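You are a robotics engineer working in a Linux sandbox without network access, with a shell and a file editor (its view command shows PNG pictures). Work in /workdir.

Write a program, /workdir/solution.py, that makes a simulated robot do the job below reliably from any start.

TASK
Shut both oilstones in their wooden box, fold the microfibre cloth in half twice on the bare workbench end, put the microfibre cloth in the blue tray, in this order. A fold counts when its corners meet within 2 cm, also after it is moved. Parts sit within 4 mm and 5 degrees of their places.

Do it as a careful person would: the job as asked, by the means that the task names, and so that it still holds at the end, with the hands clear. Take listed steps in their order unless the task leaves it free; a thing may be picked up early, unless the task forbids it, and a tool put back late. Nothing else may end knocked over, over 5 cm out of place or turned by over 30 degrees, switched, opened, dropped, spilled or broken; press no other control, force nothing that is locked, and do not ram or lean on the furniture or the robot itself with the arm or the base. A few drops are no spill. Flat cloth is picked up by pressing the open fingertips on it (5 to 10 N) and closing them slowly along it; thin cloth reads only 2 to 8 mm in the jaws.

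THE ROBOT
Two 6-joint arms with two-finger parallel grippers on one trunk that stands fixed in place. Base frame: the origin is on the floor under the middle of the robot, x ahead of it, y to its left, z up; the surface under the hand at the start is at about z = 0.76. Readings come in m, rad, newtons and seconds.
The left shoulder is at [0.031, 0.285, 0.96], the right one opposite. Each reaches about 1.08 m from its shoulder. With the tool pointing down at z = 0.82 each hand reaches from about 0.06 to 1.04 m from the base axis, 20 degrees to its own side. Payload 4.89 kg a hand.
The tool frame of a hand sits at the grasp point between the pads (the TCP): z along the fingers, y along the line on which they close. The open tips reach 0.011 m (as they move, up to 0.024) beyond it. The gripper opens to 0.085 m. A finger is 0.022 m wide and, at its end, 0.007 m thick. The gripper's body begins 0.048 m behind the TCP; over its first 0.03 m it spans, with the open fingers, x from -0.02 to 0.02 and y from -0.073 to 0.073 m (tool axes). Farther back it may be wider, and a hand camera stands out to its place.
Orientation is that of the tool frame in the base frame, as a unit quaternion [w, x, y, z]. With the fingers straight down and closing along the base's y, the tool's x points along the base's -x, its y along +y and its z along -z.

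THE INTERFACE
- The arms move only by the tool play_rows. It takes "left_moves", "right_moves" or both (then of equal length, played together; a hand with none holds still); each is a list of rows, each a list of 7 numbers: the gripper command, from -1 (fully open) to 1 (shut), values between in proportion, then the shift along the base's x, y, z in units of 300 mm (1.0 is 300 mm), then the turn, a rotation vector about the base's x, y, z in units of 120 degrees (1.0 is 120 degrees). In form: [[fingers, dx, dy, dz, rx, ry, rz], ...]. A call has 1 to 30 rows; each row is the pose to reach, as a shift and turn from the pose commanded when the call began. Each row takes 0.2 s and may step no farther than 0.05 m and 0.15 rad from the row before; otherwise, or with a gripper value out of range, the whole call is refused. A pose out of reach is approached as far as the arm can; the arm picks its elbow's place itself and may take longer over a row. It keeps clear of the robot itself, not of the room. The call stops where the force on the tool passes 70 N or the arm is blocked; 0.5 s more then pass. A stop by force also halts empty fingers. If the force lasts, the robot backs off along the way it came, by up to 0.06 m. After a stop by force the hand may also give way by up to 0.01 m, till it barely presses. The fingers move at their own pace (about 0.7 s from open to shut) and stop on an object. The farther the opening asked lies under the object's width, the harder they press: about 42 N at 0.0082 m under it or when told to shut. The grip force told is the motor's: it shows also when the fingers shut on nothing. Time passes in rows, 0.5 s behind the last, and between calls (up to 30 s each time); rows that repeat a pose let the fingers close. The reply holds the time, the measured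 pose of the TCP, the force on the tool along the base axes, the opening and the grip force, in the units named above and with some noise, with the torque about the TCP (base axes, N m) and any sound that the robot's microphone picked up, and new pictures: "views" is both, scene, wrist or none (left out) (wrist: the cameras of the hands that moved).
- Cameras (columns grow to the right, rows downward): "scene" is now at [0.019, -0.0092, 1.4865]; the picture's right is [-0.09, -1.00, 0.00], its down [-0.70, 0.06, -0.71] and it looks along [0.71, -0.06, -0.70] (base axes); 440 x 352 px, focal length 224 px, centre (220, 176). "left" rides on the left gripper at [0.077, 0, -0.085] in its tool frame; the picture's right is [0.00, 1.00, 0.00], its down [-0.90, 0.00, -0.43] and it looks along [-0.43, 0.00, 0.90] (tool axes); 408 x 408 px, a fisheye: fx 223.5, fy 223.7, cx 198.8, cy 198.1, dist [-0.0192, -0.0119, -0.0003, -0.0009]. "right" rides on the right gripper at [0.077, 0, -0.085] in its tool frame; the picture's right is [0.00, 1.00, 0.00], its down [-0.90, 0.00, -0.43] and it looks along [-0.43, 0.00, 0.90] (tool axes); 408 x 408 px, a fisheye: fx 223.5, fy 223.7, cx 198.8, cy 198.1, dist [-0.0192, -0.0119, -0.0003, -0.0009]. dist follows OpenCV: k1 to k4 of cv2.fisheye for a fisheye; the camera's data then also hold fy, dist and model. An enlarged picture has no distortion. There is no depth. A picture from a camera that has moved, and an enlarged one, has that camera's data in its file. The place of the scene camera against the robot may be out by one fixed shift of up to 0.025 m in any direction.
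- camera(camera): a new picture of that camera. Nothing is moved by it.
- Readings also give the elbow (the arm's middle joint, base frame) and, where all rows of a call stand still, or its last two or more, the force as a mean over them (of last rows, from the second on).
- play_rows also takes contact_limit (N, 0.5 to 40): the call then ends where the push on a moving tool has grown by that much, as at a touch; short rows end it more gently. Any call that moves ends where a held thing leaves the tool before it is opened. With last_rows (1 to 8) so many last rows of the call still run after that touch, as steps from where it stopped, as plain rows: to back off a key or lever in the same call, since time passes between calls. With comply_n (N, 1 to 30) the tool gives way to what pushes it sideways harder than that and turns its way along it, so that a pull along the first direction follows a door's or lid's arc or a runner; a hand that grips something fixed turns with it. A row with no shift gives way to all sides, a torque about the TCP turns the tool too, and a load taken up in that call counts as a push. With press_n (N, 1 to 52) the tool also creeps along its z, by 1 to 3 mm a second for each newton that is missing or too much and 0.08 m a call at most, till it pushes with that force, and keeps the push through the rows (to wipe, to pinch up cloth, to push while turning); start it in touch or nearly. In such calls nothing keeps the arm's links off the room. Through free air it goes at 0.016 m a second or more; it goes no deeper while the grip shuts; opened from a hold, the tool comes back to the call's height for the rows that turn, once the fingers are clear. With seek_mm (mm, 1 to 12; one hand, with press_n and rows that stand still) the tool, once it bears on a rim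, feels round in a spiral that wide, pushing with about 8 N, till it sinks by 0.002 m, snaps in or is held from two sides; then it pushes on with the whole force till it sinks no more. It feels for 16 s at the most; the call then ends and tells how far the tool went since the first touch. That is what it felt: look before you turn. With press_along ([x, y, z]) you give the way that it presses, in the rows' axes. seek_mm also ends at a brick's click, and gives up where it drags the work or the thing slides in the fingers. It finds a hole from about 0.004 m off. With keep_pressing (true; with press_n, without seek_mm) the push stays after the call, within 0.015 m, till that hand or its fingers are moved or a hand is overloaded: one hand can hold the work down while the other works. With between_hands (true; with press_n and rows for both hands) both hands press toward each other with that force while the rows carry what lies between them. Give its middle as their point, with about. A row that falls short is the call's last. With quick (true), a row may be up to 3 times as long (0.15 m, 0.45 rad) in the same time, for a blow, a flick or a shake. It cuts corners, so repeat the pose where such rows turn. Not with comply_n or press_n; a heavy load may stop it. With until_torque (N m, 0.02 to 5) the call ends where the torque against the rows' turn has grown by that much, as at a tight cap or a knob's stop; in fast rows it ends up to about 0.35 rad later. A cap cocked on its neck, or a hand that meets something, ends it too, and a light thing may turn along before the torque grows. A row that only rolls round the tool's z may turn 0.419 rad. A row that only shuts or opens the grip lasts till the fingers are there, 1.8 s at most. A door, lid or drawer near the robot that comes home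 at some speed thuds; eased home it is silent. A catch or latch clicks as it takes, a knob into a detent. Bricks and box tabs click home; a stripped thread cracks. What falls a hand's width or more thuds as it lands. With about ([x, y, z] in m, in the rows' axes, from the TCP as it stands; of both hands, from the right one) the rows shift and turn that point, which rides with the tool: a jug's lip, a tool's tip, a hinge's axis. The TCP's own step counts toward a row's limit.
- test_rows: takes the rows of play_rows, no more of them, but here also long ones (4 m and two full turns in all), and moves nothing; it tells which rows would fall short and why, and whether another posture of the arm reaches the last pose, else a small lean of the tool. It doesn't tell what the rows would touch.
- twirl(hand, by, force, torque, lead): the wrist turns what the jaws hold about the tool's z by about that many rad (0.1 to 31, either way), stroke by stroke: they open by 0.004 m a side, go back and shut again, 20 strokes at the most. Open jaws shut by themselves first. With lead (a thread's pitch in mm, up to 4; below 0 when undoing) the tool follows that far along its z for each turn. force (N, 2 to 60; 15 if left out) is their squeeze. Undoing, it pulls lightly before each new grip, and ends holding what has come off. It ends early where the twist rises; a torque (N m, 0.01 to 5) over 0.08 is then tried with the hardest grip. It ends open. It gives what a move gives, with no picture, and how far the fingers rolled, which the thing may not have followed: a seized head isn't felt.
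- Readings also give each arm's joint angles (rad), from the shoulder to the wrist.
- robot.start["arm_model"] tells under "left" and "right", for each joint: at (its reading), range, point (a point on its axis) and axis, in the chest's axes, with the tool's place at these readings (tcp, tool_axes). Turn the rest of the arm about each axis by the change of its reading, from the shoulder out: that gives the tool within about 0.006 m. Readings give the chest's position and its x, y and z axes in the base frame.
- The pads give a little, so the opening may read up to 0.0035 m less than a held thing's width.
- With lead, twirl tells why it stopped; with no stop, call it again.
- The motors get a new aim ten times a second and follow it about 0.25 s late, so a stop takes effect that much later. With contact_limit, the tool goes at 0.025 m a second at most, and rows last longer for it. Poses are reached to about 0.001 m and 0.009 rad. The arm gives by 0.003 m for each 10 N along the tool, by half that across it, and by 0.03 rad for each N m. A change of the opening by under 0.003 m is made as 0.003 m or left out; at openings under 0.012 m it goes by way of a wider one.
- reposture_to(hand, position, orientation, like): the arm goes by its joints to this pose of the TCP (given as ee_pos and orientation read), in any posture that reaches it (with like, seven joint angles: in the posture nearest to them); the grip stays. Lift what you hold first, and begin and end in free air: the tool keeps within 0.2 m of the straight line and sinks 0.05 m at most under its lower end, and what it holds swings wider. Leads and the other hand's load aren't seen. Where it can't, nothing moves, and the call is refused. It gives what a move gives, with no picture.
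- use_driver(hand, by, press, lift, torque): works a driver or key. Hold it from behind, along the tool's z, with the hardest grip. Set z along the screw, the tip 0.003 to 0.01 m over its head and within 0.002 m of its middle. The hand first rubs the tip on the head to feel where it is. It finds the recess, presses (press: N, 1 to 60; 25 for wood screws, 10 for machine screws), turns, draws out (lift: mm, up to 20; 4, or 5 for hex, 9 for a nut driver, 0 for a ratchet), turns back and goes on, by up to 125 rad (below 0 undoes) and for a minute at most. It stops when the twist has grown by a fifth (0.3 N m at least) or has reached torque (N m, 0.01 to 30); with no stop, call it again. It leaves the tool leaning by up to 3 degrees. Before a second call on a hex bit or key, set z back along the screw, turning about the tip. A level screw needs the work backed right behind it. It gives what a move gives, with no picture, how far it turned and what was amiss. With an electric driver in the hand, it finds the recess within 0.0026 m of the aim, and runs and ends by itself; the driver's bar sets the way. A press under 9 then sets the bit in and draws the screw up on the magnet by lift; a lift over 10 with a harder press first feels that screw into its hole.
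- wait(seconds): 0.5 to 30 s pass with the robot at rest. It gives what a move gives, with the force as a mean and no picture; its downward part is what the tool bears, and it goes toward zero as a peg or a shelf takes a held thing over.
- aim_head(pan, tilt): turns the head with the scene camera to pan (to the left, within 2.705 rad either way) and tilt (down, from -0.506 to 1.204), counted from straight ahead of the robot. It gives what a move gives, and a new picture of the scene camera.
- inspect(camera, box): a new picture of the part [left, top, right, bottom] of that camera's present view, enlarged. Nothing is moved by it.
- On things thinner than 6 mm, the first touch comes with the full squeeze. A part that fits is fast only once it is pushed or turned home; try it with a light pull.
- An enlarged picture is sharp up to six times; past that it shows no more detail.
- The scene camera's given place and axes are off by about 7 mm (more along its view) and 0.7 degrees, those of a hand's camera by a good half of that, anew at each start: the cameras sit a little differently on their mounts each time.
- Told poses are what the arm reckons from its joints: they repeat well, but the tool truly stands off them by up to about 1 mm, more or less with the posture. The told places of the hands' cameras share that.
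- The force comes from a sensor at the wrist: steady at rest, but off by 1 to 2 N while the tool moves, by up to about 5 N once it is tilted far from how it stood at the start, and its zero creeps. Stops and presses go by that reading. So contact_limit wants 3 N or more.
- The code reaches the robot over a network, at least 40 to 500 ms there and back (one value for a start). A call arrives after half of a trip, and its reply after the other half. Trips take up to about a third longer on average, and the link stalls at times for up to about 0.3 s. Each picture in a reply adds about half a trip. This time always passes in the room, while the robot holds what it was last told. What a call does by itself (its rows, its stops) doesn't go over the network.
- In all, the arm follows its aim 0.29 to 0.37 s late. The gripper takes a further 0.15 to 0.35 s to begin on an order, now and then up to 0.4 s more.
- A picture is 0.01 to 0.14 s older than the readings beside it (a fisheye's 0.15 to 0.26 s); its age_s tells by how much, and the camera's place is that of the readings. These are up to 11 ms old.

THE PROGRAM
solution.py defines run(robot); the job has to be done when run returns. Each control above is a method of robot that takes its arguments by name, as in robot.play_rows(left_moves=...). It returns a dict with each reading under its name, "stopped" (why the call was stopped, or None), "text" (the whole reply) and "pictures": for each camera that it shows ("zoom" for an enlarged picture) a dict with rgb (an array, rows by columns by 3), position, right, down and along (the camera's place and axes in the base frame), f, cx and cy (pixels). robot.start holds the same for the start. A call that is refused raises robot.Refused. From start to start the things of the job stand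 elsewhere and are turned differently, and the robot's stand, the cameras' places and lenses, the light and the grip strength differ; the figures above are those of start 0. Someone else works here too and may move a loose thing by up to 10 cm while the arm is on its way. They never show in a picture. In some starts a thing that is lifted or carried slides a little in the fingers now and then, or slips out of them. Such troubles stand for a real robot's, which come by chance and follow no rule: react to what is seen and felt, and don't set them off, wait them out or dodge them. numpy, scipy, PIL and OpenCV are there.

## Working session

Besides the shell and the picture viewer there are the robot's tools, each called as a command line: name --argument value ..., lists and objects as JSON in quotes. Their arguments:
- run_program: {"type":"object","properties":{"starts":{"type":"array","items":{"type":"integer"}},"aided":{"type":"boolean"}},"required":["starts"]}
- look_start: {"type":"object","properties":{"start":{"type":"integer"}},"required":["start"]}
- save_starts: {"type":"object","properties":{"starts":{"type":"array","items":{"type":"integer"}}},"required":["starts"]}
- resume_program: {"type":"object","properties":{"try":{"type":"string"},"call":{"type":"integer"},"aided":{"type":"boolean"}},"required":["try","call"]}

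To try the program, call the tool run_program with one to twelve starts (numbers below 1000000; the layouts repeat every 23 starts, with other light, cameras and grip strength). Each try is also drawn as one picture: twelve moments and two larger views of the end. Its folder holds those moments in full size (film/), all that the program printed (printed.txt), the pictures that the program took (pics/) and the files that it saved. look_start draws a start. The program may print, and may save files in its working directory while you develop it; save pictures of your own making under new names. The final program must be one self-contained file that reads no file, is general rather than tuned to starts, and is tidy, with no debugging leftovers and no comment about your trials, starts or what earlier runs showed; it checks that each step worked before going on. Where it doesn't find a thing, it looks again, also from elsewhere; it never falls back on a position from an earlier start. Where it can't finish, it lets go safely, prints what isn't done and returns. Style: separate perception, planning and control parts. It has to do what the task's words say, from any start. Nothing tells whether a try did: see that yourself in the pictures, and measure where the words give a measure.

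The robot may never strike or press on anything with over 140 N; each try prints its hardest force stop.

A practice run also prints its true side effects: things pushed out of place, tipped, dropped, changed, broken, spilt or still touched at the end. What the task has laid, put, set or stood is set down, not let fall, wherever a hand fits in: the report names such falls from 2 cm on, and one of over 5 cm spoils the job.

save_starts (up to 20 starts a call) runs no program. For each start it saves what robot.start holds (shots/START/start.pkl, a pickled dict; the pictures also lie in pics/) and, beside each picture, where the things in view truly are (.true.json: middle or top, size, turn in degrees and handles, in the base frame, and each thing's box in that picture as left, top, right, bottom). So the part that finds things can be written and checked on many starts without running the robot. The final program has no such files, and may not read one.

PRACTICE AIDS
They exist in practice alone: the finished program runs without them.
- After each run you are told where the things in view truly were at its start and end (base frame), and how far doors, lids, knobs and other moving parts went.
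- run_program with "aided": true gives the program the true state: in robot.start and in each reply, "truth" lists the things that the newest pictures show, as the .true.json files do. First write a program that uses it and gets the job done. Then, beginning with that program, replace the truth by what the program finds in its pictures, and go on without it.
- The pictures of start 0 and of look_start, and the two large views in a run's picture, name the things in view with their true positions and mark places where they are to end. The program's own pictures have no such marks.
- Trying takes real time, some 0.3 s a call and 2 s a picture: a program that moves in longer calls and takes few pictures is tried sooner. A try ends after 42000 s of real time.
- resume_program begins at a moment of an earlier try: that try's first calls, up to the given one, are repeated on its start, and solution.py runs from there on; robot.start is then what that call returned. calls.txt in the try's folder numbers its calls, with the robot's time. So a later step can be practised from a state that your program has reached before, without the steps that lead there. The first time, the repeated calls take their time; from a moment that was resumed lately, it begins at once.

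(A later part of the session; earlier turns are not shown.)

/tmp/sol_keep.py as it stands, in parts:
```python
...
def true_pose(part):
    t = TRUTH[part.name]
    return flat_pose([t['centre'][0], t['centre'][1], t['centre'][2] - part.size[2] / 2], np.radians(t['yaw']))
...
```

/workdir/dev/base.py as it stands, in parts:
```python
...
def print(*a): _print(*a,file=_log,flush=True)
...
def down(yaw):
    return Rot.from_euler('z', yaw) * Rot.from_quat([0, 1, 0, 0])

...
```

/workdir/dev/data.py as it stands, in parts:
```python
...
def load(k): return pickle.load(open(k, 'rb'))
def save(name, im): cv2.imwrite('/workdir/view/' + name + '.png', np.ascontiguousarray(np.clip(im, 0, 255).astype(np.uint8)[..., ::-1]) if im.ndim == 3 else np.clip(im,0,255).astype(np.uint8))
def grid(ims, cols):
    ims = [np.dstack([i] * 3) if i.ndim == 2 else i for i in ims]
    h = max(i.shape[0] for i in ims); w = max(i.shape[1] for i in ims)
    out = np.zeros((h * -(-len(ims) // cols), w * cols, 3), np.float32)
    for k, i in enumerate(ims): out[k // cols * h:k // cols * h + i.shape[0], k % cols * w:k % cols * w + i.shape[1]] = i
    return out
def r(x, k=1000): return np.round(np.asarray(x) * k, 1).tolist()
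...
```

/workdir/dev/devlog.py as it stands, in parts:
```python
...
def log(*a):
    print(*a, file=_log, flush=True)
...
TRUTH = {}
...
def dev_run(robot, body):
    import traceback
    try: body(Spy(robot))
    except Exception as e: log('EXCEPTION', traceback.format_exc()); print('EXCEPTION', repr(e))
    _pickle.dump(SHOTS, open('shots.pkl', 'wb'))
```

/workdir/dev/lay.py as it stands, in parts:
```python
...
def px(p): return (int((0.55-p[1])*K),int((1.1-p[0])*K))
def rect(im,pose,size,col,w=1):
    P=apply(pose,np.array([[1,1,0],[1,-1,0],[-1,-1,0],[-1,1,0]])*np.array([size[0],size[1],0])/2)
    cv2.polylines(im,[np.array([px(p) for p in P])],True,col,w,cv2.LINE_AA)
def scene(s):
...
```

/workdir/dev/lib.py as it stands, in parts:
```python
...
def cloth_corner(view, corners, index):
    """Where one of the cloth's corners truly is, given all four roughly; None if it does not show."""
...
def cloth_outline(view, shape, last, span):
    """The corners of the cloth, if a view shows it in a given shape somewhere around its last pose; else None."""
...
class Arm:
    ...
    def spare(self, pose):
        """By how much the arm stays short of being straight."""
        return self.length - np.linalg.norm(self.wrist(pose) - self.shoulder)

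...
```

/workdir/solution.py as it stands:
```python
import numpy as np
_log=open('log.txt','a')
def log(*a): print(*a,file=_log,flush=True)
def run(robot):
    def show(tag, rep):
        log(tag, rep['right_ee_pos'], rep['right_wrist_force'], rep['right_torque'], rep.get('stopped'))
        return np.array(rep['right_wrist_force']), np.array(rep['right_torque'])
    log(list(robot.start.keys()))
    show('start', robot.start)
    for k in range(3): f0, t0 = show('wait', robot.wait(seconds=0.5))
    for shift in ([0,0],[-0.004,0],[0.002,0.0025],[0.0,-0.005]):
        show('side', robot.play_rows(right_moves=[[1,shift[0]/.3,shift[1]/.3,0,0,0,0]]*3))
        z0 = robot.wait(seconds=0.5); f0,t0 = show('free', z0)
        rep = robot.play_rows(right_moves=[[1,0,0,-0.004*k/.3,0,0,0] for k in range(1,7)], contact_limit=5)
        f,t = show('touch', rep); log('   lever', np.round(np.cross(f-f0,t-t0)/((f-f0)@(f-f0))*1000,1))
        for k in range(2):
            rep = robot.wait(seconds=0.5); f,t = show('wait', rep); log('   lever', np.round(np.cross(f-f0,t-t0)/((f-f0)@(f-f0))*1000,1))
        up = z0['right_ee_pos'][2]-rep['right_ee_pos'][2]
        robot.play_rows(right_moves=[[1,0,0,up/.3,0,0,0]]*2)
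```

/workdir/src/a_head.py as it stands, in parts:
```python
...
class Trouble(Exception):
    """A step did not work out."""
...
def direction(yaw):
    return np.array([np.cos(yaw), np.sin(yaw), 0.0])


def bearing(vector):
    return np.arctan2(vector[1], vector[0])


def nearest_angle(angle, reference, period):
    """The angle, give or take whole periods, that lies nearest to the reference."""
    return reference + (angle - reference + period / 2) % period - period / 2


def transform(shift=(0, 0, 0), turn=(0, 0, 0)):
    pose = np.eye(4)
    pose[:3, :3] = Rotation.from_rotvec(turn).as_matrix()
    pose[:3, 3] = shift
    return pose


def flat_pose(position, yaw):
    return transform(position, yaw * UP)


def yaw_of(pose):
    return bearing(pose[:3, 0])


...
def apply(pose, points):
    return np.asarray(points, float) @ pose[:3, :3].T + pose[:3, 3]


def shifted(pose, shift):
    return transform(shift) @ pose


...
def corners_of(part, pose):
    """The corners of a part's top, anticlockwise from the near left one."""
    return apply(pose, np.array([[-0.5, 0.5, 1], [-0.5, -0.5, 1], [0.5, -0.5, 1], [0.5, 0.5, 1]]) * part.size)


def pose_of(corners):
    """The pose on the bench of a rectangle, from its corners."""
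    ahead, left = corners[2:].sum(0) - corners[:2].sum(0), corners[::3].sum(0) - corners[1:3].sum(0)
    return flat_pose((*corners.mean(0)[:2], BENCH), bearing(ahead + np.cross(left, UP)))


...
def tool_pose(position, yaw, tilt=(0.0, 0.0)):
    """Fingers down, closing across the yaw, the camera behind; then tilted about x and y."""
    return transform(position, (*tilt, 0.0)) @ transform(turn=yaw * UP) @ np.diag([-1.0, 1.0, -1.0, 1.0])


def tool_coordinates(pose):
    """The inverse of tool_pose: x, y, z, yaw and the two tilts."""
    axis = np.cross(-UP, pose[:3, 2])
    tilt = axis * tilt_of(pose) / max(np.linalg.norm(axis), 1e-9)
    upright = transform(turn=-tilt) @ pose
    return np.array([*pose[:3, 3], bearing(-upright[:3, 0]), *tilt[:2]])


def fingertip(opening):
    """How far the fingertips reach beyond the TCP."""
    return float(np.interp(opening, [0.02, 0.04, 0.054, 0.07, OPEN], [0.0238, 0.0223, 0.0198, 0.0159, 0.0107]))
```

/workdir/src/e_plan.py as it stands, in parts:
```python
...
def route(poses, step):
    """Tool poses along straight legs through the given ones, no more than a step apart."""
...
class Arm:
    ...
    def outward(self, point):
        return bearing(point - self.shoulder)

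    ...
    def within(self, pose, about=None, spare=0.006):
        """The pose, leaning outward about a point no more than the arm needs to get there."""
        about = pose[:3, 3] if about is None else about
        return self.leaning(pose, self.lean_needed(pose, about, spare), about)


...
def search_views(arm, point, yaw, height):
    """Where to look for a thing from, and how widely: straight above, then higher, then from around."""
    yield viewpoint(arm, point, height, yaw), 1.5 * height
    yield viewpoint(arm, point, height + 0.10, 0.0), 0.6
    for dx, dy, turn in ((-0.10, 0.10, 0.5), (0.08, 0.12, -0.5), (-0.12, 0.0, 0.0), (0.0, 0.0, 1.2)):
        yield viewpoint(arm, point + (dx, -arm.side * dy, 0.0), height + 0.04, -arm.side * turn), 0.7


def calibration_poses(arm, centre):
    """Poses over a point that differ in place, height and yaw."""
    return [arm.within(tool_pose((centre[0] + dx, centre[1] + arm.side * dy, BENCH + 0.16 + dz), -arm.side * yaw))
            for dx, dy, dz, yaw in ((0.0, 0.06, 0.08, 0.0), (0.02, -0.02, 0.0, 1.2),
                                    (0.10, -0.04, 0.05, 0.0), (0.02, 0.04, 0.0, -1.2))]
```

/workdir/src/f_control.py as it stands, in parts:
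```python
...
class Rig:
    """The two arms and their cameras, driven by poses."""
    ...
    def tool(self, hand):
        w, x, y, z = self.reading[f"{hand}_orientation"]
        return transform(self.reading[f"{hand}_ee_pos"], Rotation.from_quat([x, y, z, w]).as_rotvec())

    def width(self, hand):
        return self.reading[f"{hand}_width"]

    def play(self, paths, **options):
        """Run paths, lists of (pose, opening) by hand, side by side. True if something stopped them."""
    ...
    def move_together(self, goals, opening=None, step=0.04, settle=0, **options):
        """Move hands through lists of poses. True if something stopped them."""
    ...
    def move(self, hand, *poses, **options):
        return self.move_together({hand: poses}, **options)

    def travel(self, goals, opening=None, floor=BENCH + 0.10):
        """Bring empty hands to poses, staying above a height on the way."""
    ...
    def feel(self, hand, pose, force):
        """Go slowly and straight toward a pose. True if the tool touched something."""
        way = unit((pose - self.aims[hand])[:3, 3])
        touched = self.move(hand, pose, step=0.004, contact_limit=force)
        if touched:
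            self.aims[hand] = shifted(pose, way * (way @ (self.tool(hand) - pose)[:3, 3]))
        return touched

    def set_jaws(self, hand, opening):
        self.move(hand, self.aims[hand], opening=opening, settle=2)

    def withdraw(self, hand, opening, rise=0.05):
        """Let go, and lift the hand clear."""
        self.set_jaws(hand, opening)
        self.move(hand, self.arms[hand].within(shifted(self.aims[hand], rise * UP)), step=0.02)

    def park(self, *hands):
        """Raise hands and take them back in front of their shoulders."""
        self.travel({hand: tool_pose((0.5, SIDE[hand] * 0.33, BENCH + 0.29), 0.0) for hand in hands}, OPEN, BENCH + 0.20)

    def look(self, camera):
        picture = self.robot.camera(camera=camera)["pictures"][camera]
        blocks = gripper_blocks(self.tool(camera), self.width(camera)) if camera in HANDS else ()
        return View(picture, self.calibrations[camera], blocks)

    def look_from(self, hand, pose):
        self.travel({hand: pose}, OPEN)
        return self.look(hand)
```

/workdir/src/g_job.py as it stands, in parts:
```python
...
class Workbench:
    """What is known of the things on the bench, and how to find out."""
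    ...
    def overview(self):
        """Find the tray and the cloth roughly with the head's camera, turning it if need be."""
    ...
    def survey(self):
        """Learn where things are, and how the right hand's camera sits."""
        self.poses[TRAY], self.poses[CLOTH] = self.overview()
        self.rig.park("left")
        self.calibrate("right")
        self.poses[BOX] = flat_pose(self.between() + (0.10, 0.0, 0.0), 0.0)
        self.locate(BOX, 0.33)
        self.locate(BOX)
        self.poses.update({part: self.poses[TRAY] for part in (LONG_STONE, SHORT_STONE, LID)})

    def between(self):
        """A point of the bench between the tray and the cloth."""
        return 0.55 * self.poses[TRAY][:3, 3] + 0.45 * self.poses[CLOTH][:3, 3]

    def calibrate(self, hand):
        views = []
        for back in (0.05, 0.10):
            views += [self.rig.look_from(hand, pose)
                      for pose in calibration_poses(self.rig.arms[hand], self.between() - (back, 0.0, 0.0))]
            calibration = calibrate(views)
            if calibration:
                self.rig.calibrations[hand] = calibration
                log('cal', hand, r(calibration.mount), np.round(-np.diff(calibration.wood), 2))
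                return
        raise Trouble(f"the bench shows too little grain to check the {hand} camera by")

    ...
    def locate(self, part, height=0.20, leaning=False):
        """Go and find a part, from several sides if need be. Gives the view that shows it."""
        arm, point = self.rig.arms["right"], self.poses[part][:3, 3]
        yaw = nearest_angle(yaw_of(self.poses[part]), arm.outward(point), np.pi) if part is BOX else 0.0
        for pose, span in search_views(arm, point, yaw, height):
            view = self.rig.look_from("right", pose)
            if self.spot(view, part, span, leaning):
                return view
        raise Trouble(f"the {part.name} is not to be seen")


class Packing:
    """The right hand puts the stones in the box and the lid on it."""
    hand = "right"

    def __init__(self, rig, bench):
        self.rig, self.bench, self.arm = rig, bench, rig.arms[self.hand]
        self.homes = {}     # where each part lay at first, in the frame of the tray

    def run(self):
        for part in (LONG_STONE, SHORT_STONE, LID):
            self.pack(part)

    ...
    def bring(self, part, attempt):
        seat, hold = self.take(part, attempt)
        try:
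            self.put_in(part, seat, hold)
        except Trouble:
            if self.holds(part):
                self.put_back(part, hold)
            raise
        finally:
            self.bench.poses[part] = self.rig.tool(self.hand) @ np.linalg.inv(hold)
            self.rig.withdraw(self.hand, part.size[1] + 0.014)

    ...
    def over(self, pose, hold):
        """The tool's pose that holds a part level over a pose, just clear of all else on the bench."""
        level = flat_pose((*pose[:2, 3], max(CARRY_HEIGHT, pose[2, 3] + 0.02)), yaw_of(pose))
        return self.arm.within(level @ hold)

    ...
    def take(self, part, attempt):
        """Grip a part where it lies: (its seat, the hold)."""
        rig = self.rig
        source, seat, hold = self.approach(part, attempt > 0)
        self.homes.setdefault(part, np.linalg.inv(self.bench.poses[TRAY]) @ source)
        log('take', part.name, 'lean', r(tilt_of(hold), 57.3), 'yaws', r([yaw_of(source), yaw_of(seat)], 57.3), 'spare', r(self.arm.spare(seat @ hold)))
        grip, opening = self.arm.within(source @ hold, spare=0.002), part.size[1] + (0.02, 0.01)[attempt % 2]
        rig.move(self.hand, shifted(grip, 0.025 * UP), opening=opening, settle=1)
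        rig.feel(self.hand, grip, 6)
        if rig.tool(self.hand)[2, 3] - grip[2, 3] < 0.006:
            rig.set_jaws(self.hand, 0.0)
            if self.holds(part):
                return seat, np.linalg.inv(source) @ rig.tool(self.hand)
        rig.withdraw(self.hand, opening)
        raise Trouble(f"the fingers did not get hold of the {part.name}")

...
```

```bash
cd /workdir && cat > src/e2_plan_cloth.py <<'EOF'
@dataclass(frozen=True)
class Fold:
    """One fold. Each grip is a hand, the corner by which it takes the cloth, the corner that this is to meet,
    the hand's yaw against the cloth's, and how far ahead of the corner the hand is."""
    before: Part
    after: Part
    way: float      # the direction in which the flap goes over, against the cloth's yaw
    grips: tuple
    pull: float     # how far the cloth is first drawn back, to make room
    short: float    # how far short of the other edge the fingers let go, as the pinched fold springs out
    release: float  # the height of the fingertips as they let go


FOLDS = (Fold(CLOTH, HALVED, 0.0, (("left", 0, 3, -np.pi / 2, 0.020), ("right", 1, 2, np.pi / 2, 0.020)), 0.12, 0.031, 0.014),
         Fold(HALVED, QUARTERED, np.pi / 2, (("left", 2, 3, 0.0, -0.078),), 0.0, 0.026, 0.022))


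def pinch_pose(point, yaw, height):
    """The tool's pose with the tips of its shut fingers at a height over a point of the bench."""
    return tool_pose((*point[:2], BENCH + height + fingertip(0.0)), yaw)


def arch(start, end, rise, count=22):
    """Poses from one to another over a hump."""
    shares = np.linspace(0, 1, count + 1)[1:]
    heights = np.interp(shares, (0, 0.15, 0.35, 0.5, 0.65, 0.85, 1), (0, 0.45, 0.9, 1, 0.9, 0.45, 0))
    return [shifted(start, share * (end - start)[:3, 3] + rise * height * UP) for share, height in zip(shares, heights)]


def tow_curve(start, heading, end, final, handles):
    """The middles and headings of something that is towed along a cubic curve."""
    s = np.linspace(0, 1, 60)[:, None]
    a, b = start + handles[0] * direction(heading), end - handles[1] * direction(final)
    middles = (1 - s) ** 3 * start + 3 * s * (1 - s) ** 2 * a + 3 * s ** 2 * (1 - s) * b + s ** 3 * end
    tangents = (1 - s) ** 2 * (a - start) + 2 * s * (1 - s) * (b - a) + s ** 2 * (end - b)
    return middles, np.unwrap(bearing(tangents.T))


def plan_tow(start, heading, tray, box, front):
    """How to tow the folded cloth round the box and squarely into the tray, without leaving the bench at its front."""
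    obstacle = apply(box, np.array(list(product(np.linspace(-0.5, 0.5, 7), (-0.5, 0.5), [0.0]))) * BOX.size)

    def cost(curve):
        middles, headings = curve
        steps = np.linalg.norm(np.diff(middles, axis=0), axis=1)
        offsets = ((obstacle - middles[:, None]) @ (1, 1j, 0)) * np.exp(-1j * headings)[:, None]
        clearance = np.maximum(abs(offsets.real), abs(offsets.imag)).min() - QUARTERED.size[0] / 2
        skew = nearest_angle(headings[-1] - yaw_of(tray), 0.0, np.pi / 2)
        return (100 * max(0.03 - clearance, 0.0) + 30 * max(front + 0.07 - middles[:, 0].min(), 0.0) + 4 * skew ** 2
                + 0.1 * (np.diff(headings) ** 2 / steps).sum() + steps.sum())

    finals = np.radians(np.arange(-135, 11, 5))
    lengths = np.linalg.norm(tray[:3, 3] - start) * np.linspace(0.1, 0.9, 9)
    return min((tow_curve(start, heading, tray[:3, 3], final, handles)
                for final in finals for handles in product(lengths, repeat=2)), key=cost)


def tow_poses(grip, middles, headings, lead=0.068):
    """The tool's poses that tow the cloth along a curve: low over the bench, above the tray's rim, then down."""
    points = middles + lead * np.array([direction(heading) for heading in headings])
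    gone = np.append(0.0, np.linalg.norm(np.diff(points, axis=0), axis=1).cumsum())
    poses = []
    for at in np.linspace(0, gone[-1], int(gone[-1] / 0.013) + 2)[1:]:
        x, y, heading = (np.interp(at, gone, values) for values in (points[:, 0], points[:, 1], headings))
        height = min(np.interp(at, (0, 0.05, 0.15), (0.008, 0.031, 0.046)),
                     np.interp(gone[-1] - at, (0, 0.06, 0.12), (0.021, 0.036, 0.046)))
        poses.append(pinch_pose((x, y), tool_coordinates(grip)[3] + heading - headings[0], height))
    return poses


EOF
cd dev && cat > t_tow.py <<'EOF'
from lay import *
import time
ims=[]
for s in range(23):
    T,im=scene(s); C=np.array(T[CLOTH.name]['own_corners']); P=pose_of(C); tray=true_pose(T,TRAY)
    q=P@transform((.08-.135,.08,0)); t0=time.time()
    front=min(C[:,0].min(),corners_of(TRAY,tray)[:,0].min())
    m,h=plan_tow(q[:3,3],yaw_of(q)-np.pi/2,tray,true_pose(T,BOX),front)
    for k in list(range(0,60,8))+[59]: rect(im,flat_pose(m[k],h[k]),QUARTERED.size,(0,160,0))
    poses=tow_poses(tool_pose(q[:3,3],yaw_of(q)),m,h)
    for p in poses: cv2.circle(im,px(p[:3,3]),1,(255,0,0),-1)
    st=pickle.load(open(f'/workdir/shots/{s}/start.pkl','rb')); arm=Arm(st,'right')
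    print(s, round(time.time()-t0,2), 'final',r(h[-1],57.3),'skew',r(nearest_angle(h[-1]-yaw_of(tray),0,np.pi/2),57.3),'maxturn',r(abs(np.diff([tool_coordinates(p)[3] for p in poses])).max(),57.3),'spare',r(min(arm.spare(p) for p in poses)), r(arm.spare(poses[0])))
    ims.append(im)
save('out',grid(ims,4))
EOF
python t_tow.py
```

```text
0 0.26 final -90.0 skew 1.0 maxturn 0.3 spare 47.3 47.3
1 0.25 final -90.0 skew -2.0 maxturn 0.8 spare 123.3 123.3
2 0.24 final -85.0 skew -1.0 maxturn 1.1 spare 79.5 79.5
3 0.24 final -100.0 skew 1.0 maxturn 1.3 spare 185.7 185.7
4 0.24 final -85.0 skew 0.0 maxturn 1.2 spare 47.8 47.8
5 0.25 final -95.0 skew -2.0 maxturn 0.2 spare 61.1 61.1
6 0.24 final -85.0 skew 2.0 maxturn 0.2 spare 121.1 121.1
7 0.24 final -90.0 skew -0.0 maxturn 1.3 spare -11.2 -11.2
8 0.25 final -85.0 skew -0.0 maxturn 0.3 spare 185.6 185.6
9 0.25 final -85.0 skew 5.0 maxturn 2.2 spare 1.2 1.2
10 0.24 final -85.0 skew 4.0 maxturn 0.7 spare 52.4 52.4
11 0.24 final -90.0 skew -1.0 maxturn 0.7 spare -9.0 -9.0
12 0.25 final -55.0 skew 25.0 maxturn 4.8 spare 81.0 81.0
13 0.23 final -90.0 skew -4.0 maxturn 1.7 spare 84.6 84.6
14 0.25 final -5.0 skew -8.0 maxturn 4.1 spare 2.9 72.0
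15 0.24 final -90.0 skew 2.0 maxturn 0.4 spare 99.8 99.8
16 0.26 final -10.0 skew -11.0 maxturn 4.3 spare 25.3 82.9
17 0.25 final -85.0 skew 2.0 maxturn 0.5 spare 72.5 72.5
18 0.26 final -90.0 skew -4.0 maxturn 2.4 spare 71.6 71.6
19 0.26 final -90.0 skew -1.0 maxturn 0.3 spare 80.3 80.3
20 0.25 final -85.0 skew 0.0 maxturn 0.6 spare 171.8 171.8
21 0.25 final -75.0 skew 10.0 maxturn 2.5 spare 47.7 47.7
22 0.25 final -90.0 skew 2.0 maxturn 0.2 spare 56.2 56.2
```

View /workdir/view/out.png

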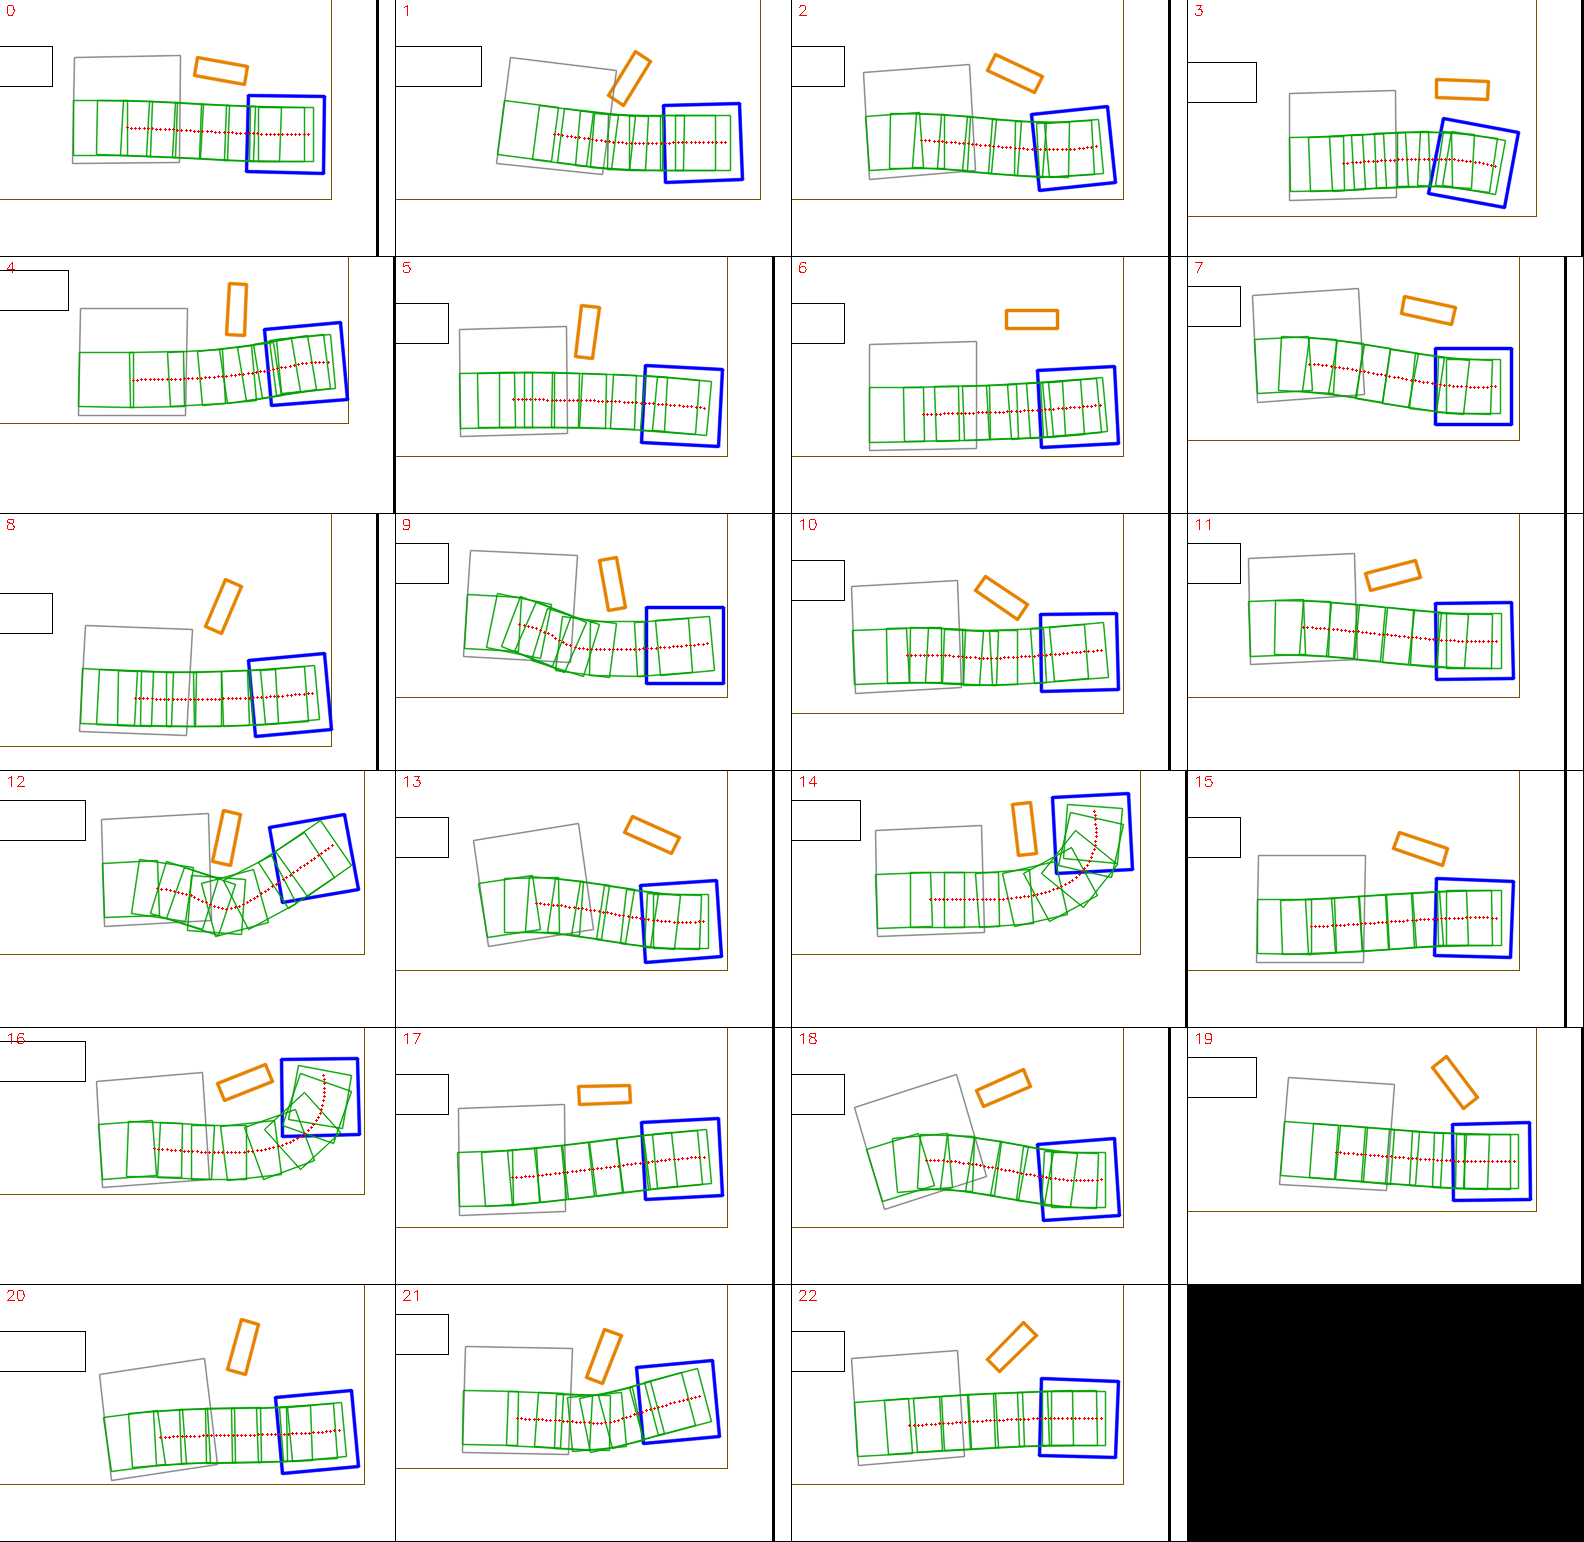

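```bash
cd /workdir && python - <<'EOF'
p='src/e2_plan_cloth.py'; s=open(p).read()
a=s.index('def tow_curve'); b=s.index('def plan_tow')
s=s[:a]+'''def tow_curve(start, heading, end, final, first, second, bow):
    """The middles and headings of something that is towed along a cubic curve, bowed toward the robot."""
    s = np.linspace(0, 1, 60)[:, None]
    a, b = start + first * direction(heading), end - second * direction(final)
    middles = ((1 - s) ** 3 * start + 3 * s * (1 - s) ** 2 * a + 3 * s ** 2 * (1 - s) * b + s ** 3 * end
               - 16 * s ** 2 * (1 - s) ** 2 * bow * direction(0.0))
    return middles, np.unwrap(bearing(np.gradient(middles, axis=0, edge_order=2).T))


'''+s[b:]
a=s.index('    finals = np.radians'); b=s.index('def tow_poses')
s=s[:a]+'''    finals = [nearest_angle(yaw_of(tray), side, np.pi / 2) + skew
              for side in (-np.pi / 2, 0.0) for skew in np.linspace(-0.3, 0.3, 7)]
    lengths = np.linalg.norm(tray[:3, 3] - start) * np.linspace(0.15, 0.9, 6)
    return min((tow_curve(start, heading, tray[:3, 3], *choice)
                for choice in product(finals, lengths, lengths, (0.0, 0.03, 0.06, 0.09))), key=cost)


'''+s[b:]
a=s.index('@dataclass'); b=s.index('def pinch_pose')
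s='''@dataclass(frozen=True)
class Grip:
    """Where a hand takes the cloth for a fold."""
    hand: str
    corner: int     # the corner that it carries
    target: int     # the corner that this is to meet
    turn: float     # the hand's yaw against the cloth's
    ahead: float    # how far ahead of the corner the hand is


@dataclass(frozen=True)
class Fold:
    before: Part
    after: Part
    way: float      # the direction in which the flap goes over, against the cloth's yaw
    grips: tuple
    short: float    # how far short of the other edge the fingers let go, as the pinched cloth springs out
    release: float  # the height of the fingertips as they let go


FIRST_FOLD = Fold(CLOTH, HALVED, 0.0, (Grip("left", 0, 3, -np.pi / 2, 0.02), Grip("right", 1, 2, np.pi / 2, 0.02)), 0.031, 0.014)
SECOND_FOLD = Fold(HALVED, QUARTERED, np.pi / 2, (Grip("left", 2, 3, 0.0, -0.078),), 0.026, 0.022)


'''+s[b:]
s=s.replace('''def arch(''','''def fold_pose(fold, grip, yaw, corner, beyond, height):
    """The pose of a hand in a fold, by a corner of the cloth and some way beyond it along the flap's way."""
    point = corner + grip.ahead * direction(yaw + grip.turn) + beyond * direction(yaw + fold.way)
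    return pinch_pose(point, yaw + grip.turn, height)


def arch(''')
open(p,'w').write(s)

p='src/f_control.py'; s=open(p).read()
s=s.replace('''    def withdraw(self''','''    def pinch(self, hands):
        """Press the open fingertips on what they touch, and draw them slowly together."""
        openings = np.arange(self.jaws[hands[0]], 0.0, -0.008)
        self.play({hand: [(self.aims[hand], opening) for opening in (*openings[[0, 0, 0]], *openings, *[0.0] * 5)]
                   for hand in hands}, press_n=7)

    def withdraw(self''')
s=s.replace('''    def withdraw(self, hand, opening, rise=0.05):
        """Let go, and lift the hand clear."""
        self.set_jaws(hand, opening)
        self.move(hand, self.arms[hand].within(shifted(self.aims[hand], rise * UP)), step=0.02)
''','''    def withdraw(self, hands, opening, rise=0.05):
        """Let go, and lift the hands clear."""
        self.set_jaws(hands, opening)
        self.move_together({hand: [self.arms[hand].within(shifted(self.aims[hand], rise * UP))] for hand in hands}, step=0.02)
''')
s=s.replace('''    def set_jaws(self, hand, opening):
        self.move(hand, self.aims[hand], opening=opening, settle=2)
''','''    def set_jaws(self, hands, opening):
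        self.move_together({hand: [self.aims[hand]] for hand in hands}, opening, settle=2)
''')
open(p,'w').write(s)

p='src/g_job.py'; s=open(p).read()
s=s.replace("withdraw(self.hand,","withdraw([self.hand],").replace("set_jaws(self.hand,","set_jaws([self.hand],")
s=s.replace('''        views = []
        for back in (0.05, 0.10):
            views += [self.rig.look_from(hand, pose)
                      for pose in calibration_poses(self.rig.arms[hand], self.between() - (back, 0.0, 0.0))]
''','''        views = []
        for back in (0.05, 0.10):
            views += [self.rig.look_from(hand, pose)
                      for pose in calibration_poses(self.rig.arms[hand], self.between() - (back, 0.0, 0.0))]
''')
s=s.replace('''        self.poses[TRAY], self.poses[CLOTH] = self.overview()
''','''        self.poses[TRAY], cloth = self.overview()
        self.poses[CLOTH] = flat_pose(cloth[:3, 3], 0.0)
''')
s=s.replace('''        raise Trouble(f"the {part.name} is not to be seen")

''','''        raise Trouble(f"the {part.name} is not to be seen")

    def outline(self, hand, shape):
        """Go and find the cloth in a shape, from several sides if need be. Gives its corners."""
        last = self.poses[CLOTH]
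        for pose, span in search_views(self.rig.arms[hand], last[:3, 3], 0.0, 0.20 + max(shape.size) / 2):
            corners = cloth_outline(self.rig.look_from(hand, pose), shape, last, span)
            log('outline', shape.name, None if corners is None else (r(corners[:, :2]), 'sides', r(np.linalg.norm(corners - np.roll(corners, -1, 0), axis=1))), edge_scores(), cloth_truth())
            if corners is not None:
                self.poses[CLOTH] = pose_of(corners)
                return corners
        raise Trouble(f"the {shape.name} is not to be seen")

''')
s=s.rstrip()+'\n\n\n'
open(p,'w').write(s)

p='src/e_plan.py'; s=open(p).read()
s=s.replace('''    """Poses over a point that differ in place, height and yaw."""
''','''    """Poses over a point, or as near to it as is handy, that differ in place, height and yaw."""
    centre = centre - max(np.hypot(*(centre - arm.shoulder)[:2]) - 0.78, 0.0) * direction(arm.outward(centre))
''')
open(p,'w').write(s)
EOF
cat > src/h_cloth.py <<'EOF'
class Folding:
    """Both hands fold the cloth, and the right one tows it into the tray."""

    def __init__(self, rig, bench):
        self.rig, self.bench = rig, bench
        self.front = None   # how near to the robot the bench is known to reach

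    def holds(self, hands):
        return all(self.rig.width(hand) > 0.0015 for hand in hands)

    def pinch(self, poses, opening, shape):
        """Set the open fingers down at poses, astride an edge of the cloth, and pinch it up. True if all hold it."""
        rig, hands = self.rig, list(poses)
        rig.move_together({hand: [shifted(pose, (0.012 + 1.5 * shape.size[2]) * UP)] for hand, pose in poses.items()},
                          opening, settle=1)
        for hand, pose in poses.items():
            rig.feel(hand, shifted(pose, -0.007 * UP), 3.5)
            log('  touch', hand, r(rig.tool(hand)[2, 3] - fingertip(opening) - BENCH))
            rig.look(hand)
        rig.pinch(hands)
        log('  pinched', [r(rig.width(hand)) for hand in hands], [r((rig.tool(hand) - poses[hand])[:3, 3]) for hand in hands])
        if not self.holds(hands):
            rig.withdraw(hands, opening)
        return rig.jaws[hands[0]] == 0.0

    def carry(self, paths):
        stopped = self.rig.play({hand: [(self.rig.arms[hand].within(pose, spare=0.002), 0.0) for pose in path]
                                 for hand, path in paths.items()})
        log('  carried', [r(self.rig.width(hand)) for hand in paths])
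        if stopped or not self.holds(paths):
            raise Trouble("the cloth was lost or held up on its way")

    def take_edge(self, fold):
        """Pinch up the edge that is to go over. Gives the cloth's corners."""
        rig = self.rig
        for _ in range(4):
            corners = self.bench.outline("left", fold.before)
            yaw = yaw_of(pose_of(corners))
            rig.travel({grip.hand: fold_pose(fold, grip, yaw, corners[grip.corner], 0.012, 0.07) for grip in fold.grips}, OPEN)
            seen = {grip: cloth_corner(rig.look(grip.hand), corners, grip.corner) for grip in fold.grips}
            log('  close', [None if at is None else (r((at - corners[grip.corner])[:2]), 'ERR', corner_error(at)) for grip, at in seen.items()], edge_scores())
            if (all(at is not None and np.linalg.norm(at - corners[grip.corner]) < 0.012 for grip, at in seen.items())
                    and self.pinch({grip.hand: fold_pose(fold, grip, yaw, at, 0.014, 0.0) for grip, at in seen.items()},
                                   0.04, fold.before)):
                return corners
            rig.park(*HANDS)
        raise Trouble(f"the fingers did not get hold of the {fold.before.name}")

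    def lay_over(self, fold, corners):
        """Carry the pinched edge over to the opposite one, aiming anew on the way, and let go."""
        rig, yaw = self.rig, yaw_of(pose_of(corners))
        starts = dict(rig.aims)

        def paths(targets):
            return {grip.hand: arch(starts[grip.hand], fold_pose(fold, grip, yaw, at, -fold.short, fold.release), 0.105)
                    for grip, at in targets.items()}

        targets = {grip: corners[grip.target] for grip in fold.grips}
        self.carry({hand: path[:14] for hand, path in paths(targets).items()})
        for grip in fold.grips:
            at = cloth_corner(rig.look(grip.hand), corners, grip.target)
            log('  target', None if at is None else (r(at[:2]), r((at - corners[grip.target])[:2]), 'ERR', corner_error(at)), edge_scores(), cloth_truth())
            if at is not None:
                targets[grip] = at
        self.carry({hand: path[14:] for hand, path in paths(targets).items()})
        for grip in fold.grips: rig.look(grip.hand)
        log('  laid', [r(rig.tool(grip.hand)[:3, 3]) for grip in fold.grips], cloth_truth())
        rig.withdraw([grip.hand for grip in fold.grips], 0.04, 0.08)

    def fold_once(self):
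        """Draw the cloth toward the robot, clear of what stands behind it, and fold the near half over the far one."""
        rig, bench = self.rig, self.bench
        rig.park("right")
        bench.calibrate("left")
        corners = self.take_edge(FIRST_FOLD)
        near, back = corners[:, 0].min(), -pose_of(corners)[:3, 0]
        self.front = min(near, corners_of(TRAY, bench.poses[TRAY])[:, 0].min())
        pull = min(0.12 + near - self.front, 0.18)
        self.carry({hand: route([rig.aims[hand], shifted(rig.aims[hand], 0.01 * UP),
                                 shifted(rig.aims[hand], pull * back + 0.015 * UP)], 0.015) for hand in HANDS})
        corners = corners + (pull + 0.015) * back
        self.lay_over(FIRST_FOLD, corners)
        bench.poses[CLOTH] = pose_of(corners) @ transform((CLOTH.size[0] / 4, 0.0, 0.0))
        rig.park("right")

    def fold_twice(self):
        """Fold the right half over the left one."""
        corners = self.take_edge(SECOND_FOLD)
        self.lay_over(SECOND_FOLD, corners)
        self.bench.poses[CLOTH] = pose_of(corners) @ transform((0.0, CLOTH.size[1] / 4, 0.0))
        self.bench.outline("left", QUARTERED)
        self.rig.park("left")

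    def tow(self):
        """Pinch the cloth by its last crease, draw it along the bench and into the tray."""
        rig, bench = self.rig, self.bench
        bench.locate(TRAY, 0.28)
        bench.locate(BOX)
        corners = bench.outline("right", QUARTERED)
        cloth = pose_of(corners)
        grip = rig.arms["right"].within(pinch_pose(corners[1:3].mean(0) + 0.017 * cloth[:3, 1], yaw_of(cloth), 0.0), spare=0.002)
        rig.travel({"right": rig.arms["right"].within(shifted(grip, 0.07 * UP))}, OPEN)
        rig.look("right")
        if not self.pinch({"right": grip}, 0.05, QUARTERED):
            raise Trouble("the fingers did not get hold of the folded cloth")
        curve = plan_tow(cloth[:3, 3], yaw_of(cloth) - np.pi / 2, bench.poses[TRAY], bench.poses[BOX], self.front)
        self.carry({"right": tow_poses(grip, *curve)})
        rig.look("right"); log('  towed', cloth_truth())
        rig.withdraw(["right"], 0.05, 0.08)
        bench.poses[CLOTH] = flat_pose(curve[0][-1], curve[1][-1])
        corners = bench.outline("right", QUARTERED)
        log('in tray', r(apply(np.linalg.inv(flat_pose(curve[0][-1], nearest_angle(yaw_of(bench.poses[TRAY]), curve[1][-1], np.pi / 2))), corners)[:, :2]))
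        rig.park("right")


EOF
cat >> dev/devlog.py <<'EOF'
def edge_scores():
    out = list(EDGE_SCORES); EDGE_SCORES.clear(); return 'scores', (min(out), max(out)) if out else None
def corner_error(at):
    if CLOTH.name not in TRUTH: return None
    e = (at - np.array(TRUTH[CLOTH.name]['own_corners']))[:, :2]
    return [r(x) for x in e if np.linalg.norm(x) < 0.03]
def cloth_truth():
    if CLOTH.name not in TRUTH: return None
    K = np.array(TRUTH[CLOTH.name]['own_corners'])
    return 'TRUE', np.round((K - (0, 0, BENCH)) * 1000).astype(int).tolist(), [int(1000 * np.linalg.norm((K[i] - K[j])[:2])) for i, j in ((0, 3), (1, 2), (0, 1), (3, 2), (0, 2), (1, 3))]
EOF
cat > dev/full.py <<'EOF'
def run(robot):
    def body(robot):
        rig = Rig(robot); bench = Workbench(rig)
        bench.survey(); Packing(rig, bench).run(); log('PACKED', robot.n, rig.reading['time_s'])
        f = Folding(rig, bench)
        f.fold_once(); log('FOLD1', robot.n); f.fold_twice(); log('FOLD2', robot.n); f.tow()
        log('DONE', rig.reading['time_s'])
    dev_run(robot, body)
EOF
cd dev && python t_tow.py | awk '{printf "%s; ", $0} END {print ""}' | cut -c1-1800; cd ..; cat src/*.py dev/devlog.py dev/full.py > solution.py; python -c "import solution"; rm -f log.txt; ls src
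```

```text
0 0.24 final -91.0 skew -0.0 maxturn 0.3 spare 47.3 47.3; 1 0.26 final -88.0 skew 0.0 maxturn 0.7 spare 123.3 123.3; 2 0.24 final -84.0 skew -0.0 maxturn 1.2 spare 79.5 79.5; 3 0.24 final -101.0 skew 0.0 maxturn 1.5 spare 185.6 185.6; 4 0.26 final -85.0 skew 0.0 maxturn 2.1 spare 47.8 47.8; 5 0.24 final -93.0 skew -0.0 maxturn 0.2 spare 61.3 61.3; 6 0.24 final -87.0 skew 0.0 maxturn 0.1 spare 121.0 121.0; 7 0.25 final -90.0 skew -0.0 maxturn 1.3 spare -11.2 -11.2; 8 0.24 final -85.0 skew -0.0 maxturn 0.3 spare 185.5 185.5; 9 0.24 final -90.0 skew 0.0 maxturn 1.7 spare 1.5 1.5; 10 0.24 final -83.3 skew 5.7 maxturn 0.5 spare 52.7 52.7; 11 0.24 final -89.0 skew -0.0 maxturn 0.8 spare -8.9 -8.9; 12 0.24 final -62.7 skew 17.3 maxturn 3.0 spare 82.1 82.1; 13 0.24 final -86.0 skew -0.0 maxturn 1.9 spare 84.8 84.8; 14 0.23 final -2.7 skew -5.7 maxturn 3.8 spare 2.5 72.4; 15 0.21 final -92.0 skew 0.0 maxturn 0.6 spare 99.7 99.7; 16 0.21 final -10.5 skew -11.5 maxturn 3.6 spare 25.4 82.6; 17 0.21 final -87.0 skew 0.0 maxturn 0.6 spare 72.4 72.4; 18 0.21 final -91.7 skew -5.7 maxturn 2.3 spare 71.5 71.5; 19 0.21 final -89.0 skew -0.0 maxturn 0.5 spare 80.4 80.4; 20 0.21 final -85.0 skew -0.0 maxturn 0.6 spare 171.8 171.8; 21 0.21 final -84.9 skew 0.1 maxturn 2.7 spare 48.4 48.4; 22 0.21 final -92.0 skew 0.0 maxturn 0.5 spare 56.1 56.1; 
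a_head.py
b_view.py
c_calib.py
d1_parts.py
d2_cloth.py
e2_plan_cloth.py
e_plan.py
f_control.py
g_job.py
h_cloth.py
```

run_program --starts '[14,1]' --aided true

```text
start 14: the program ran to its end; ended at 260 s after 134 calls; force stops 0; side effects: none; picture: runs/018_start14/film.png
truly, at the start (base frame, m): wooden box middle [0.924, -0.155, 0.769], turned 7.0 degrees; long oilstone middle [0.963, -0.408, 0.776], turned 95.0 degrees; short oilstone middle [0.955, -0.305, 0.776], turned 95.0 degrees; wooden lid middle [0.86, -0.368, 0.775], turned 91.0 degrees; microfibre cloth middle [0.771, 0.129, 0.763], its own corners [[0.597, 0.29, 0.763], [0.612, -0.034, 0.764], [0.935, -0.025, 0.763], [0.92, 0.298, 0.765]], 100% lying open; bare workbench end top [0.76, -0.09, 0.76], turned -90.0 degrees; hone tray top [0.91, -0.361, 0.764], turned 93.0 degrees; blue tray middle [0.91, -0.361, 0.77], turned 93.0 degrees
truly, at the end (base frame, m): wooden box middle [0.924, -0.155, 0.769], turned 7.0 degrees; wooden lid middle [0.926, -0.155, 0.789], turned 7.0 degrees; microfibre cloth middle [0.915, -0.372, 0.777], its own corners [[0.843, -0.293, 0.773], [0.829, -0.293, 0.777], [0.842, -0.287, 0.786], [0.839, -0.301, 0.767]], 27% lying open; bare workbench end top [0.76, -0.09, 0.76], turned -90.0 degrees; hone tray top [0.91, -0.361, 0.764], turned 93.0 degrees
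truly, parts that move: charger clip jaw turns from 0 (shut) to 22 (open) degrees: -0 at the start, -0 to -0 on the way, -0 at the end

start 1: the program ran to its end; ended at 278 s after 136 calls; force stops 0; side effects: none; picture: runs/018_start1/film.png
truly, at the start (base frame, m): wooden box middle [0.862, -0.157, 0.769], turned -32.0 degrees; long oilstone middle [0.715, -0.328, 0.776], turned -176.0 degrees; short oilstone middle [0.612, -0.335, 0.776], turned -176.0 degrees; wooden lid middle [0.674, -0.43, 0.775], turned -180.0 degrees; microfibre cloth middle [0.752, 0.061, 0.763], its own corners [[0.606, 0.246, 0.763], [0.571, -0.076, 0.764], [0.887, -0.117, 0.766], [0.926, 0.204, 0.765]], 100% lying open; bare workbench end top [0.71, -0.14, 0.76], turned -90.0 degrees; hone tray top [0.667, -0.38, 0.764], turned -178.0 degrees; blue tray middle [0.667, -0.38, 0.77], turned -178.0 degrees
truly, at the end (base frame, m): wooden box middle [0.862, -0.157, 0.769], turned -32.0 degrees; wooden lid middle [0.862, -0.158, 0.789], turned 148.0 degrees; microfibre cloth middle [0.661, -0.394, 0.776], its own corners [[0.735, -0.311, 0.776], [0.733, -0.302, 0.783], [0.737, -0.32, 0.788], [0.727, -0.31, 0.767]], 27% lying open; bare workbench end top [0.71, -0.14, 0.76], turned -90.0 degrees; hone tray top [0.667, -0.38, 0.764], turned -178.0 degrees; blue tray middle [0.667, -0.38, 0.77], turned -178.0 degrees; charger lead middle [0.782, 0.433, 0.786]; charger clip jaw middle [0.81, 0.32, 0.772], turned to -0.0 degrees (shut 0.0, open 22.0); old water pump middle [0.715, 0.611, 0.84], turned -90.0 degrees; charger clip middle [0.811, 0.317, 0.766], turned -80.0 degrees
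truly, parts that move: charger clip jaw turns from 0 (shut) to 22 (open) degrees: -0 at the start, -0 to -0 on the way, -0 at the end
```

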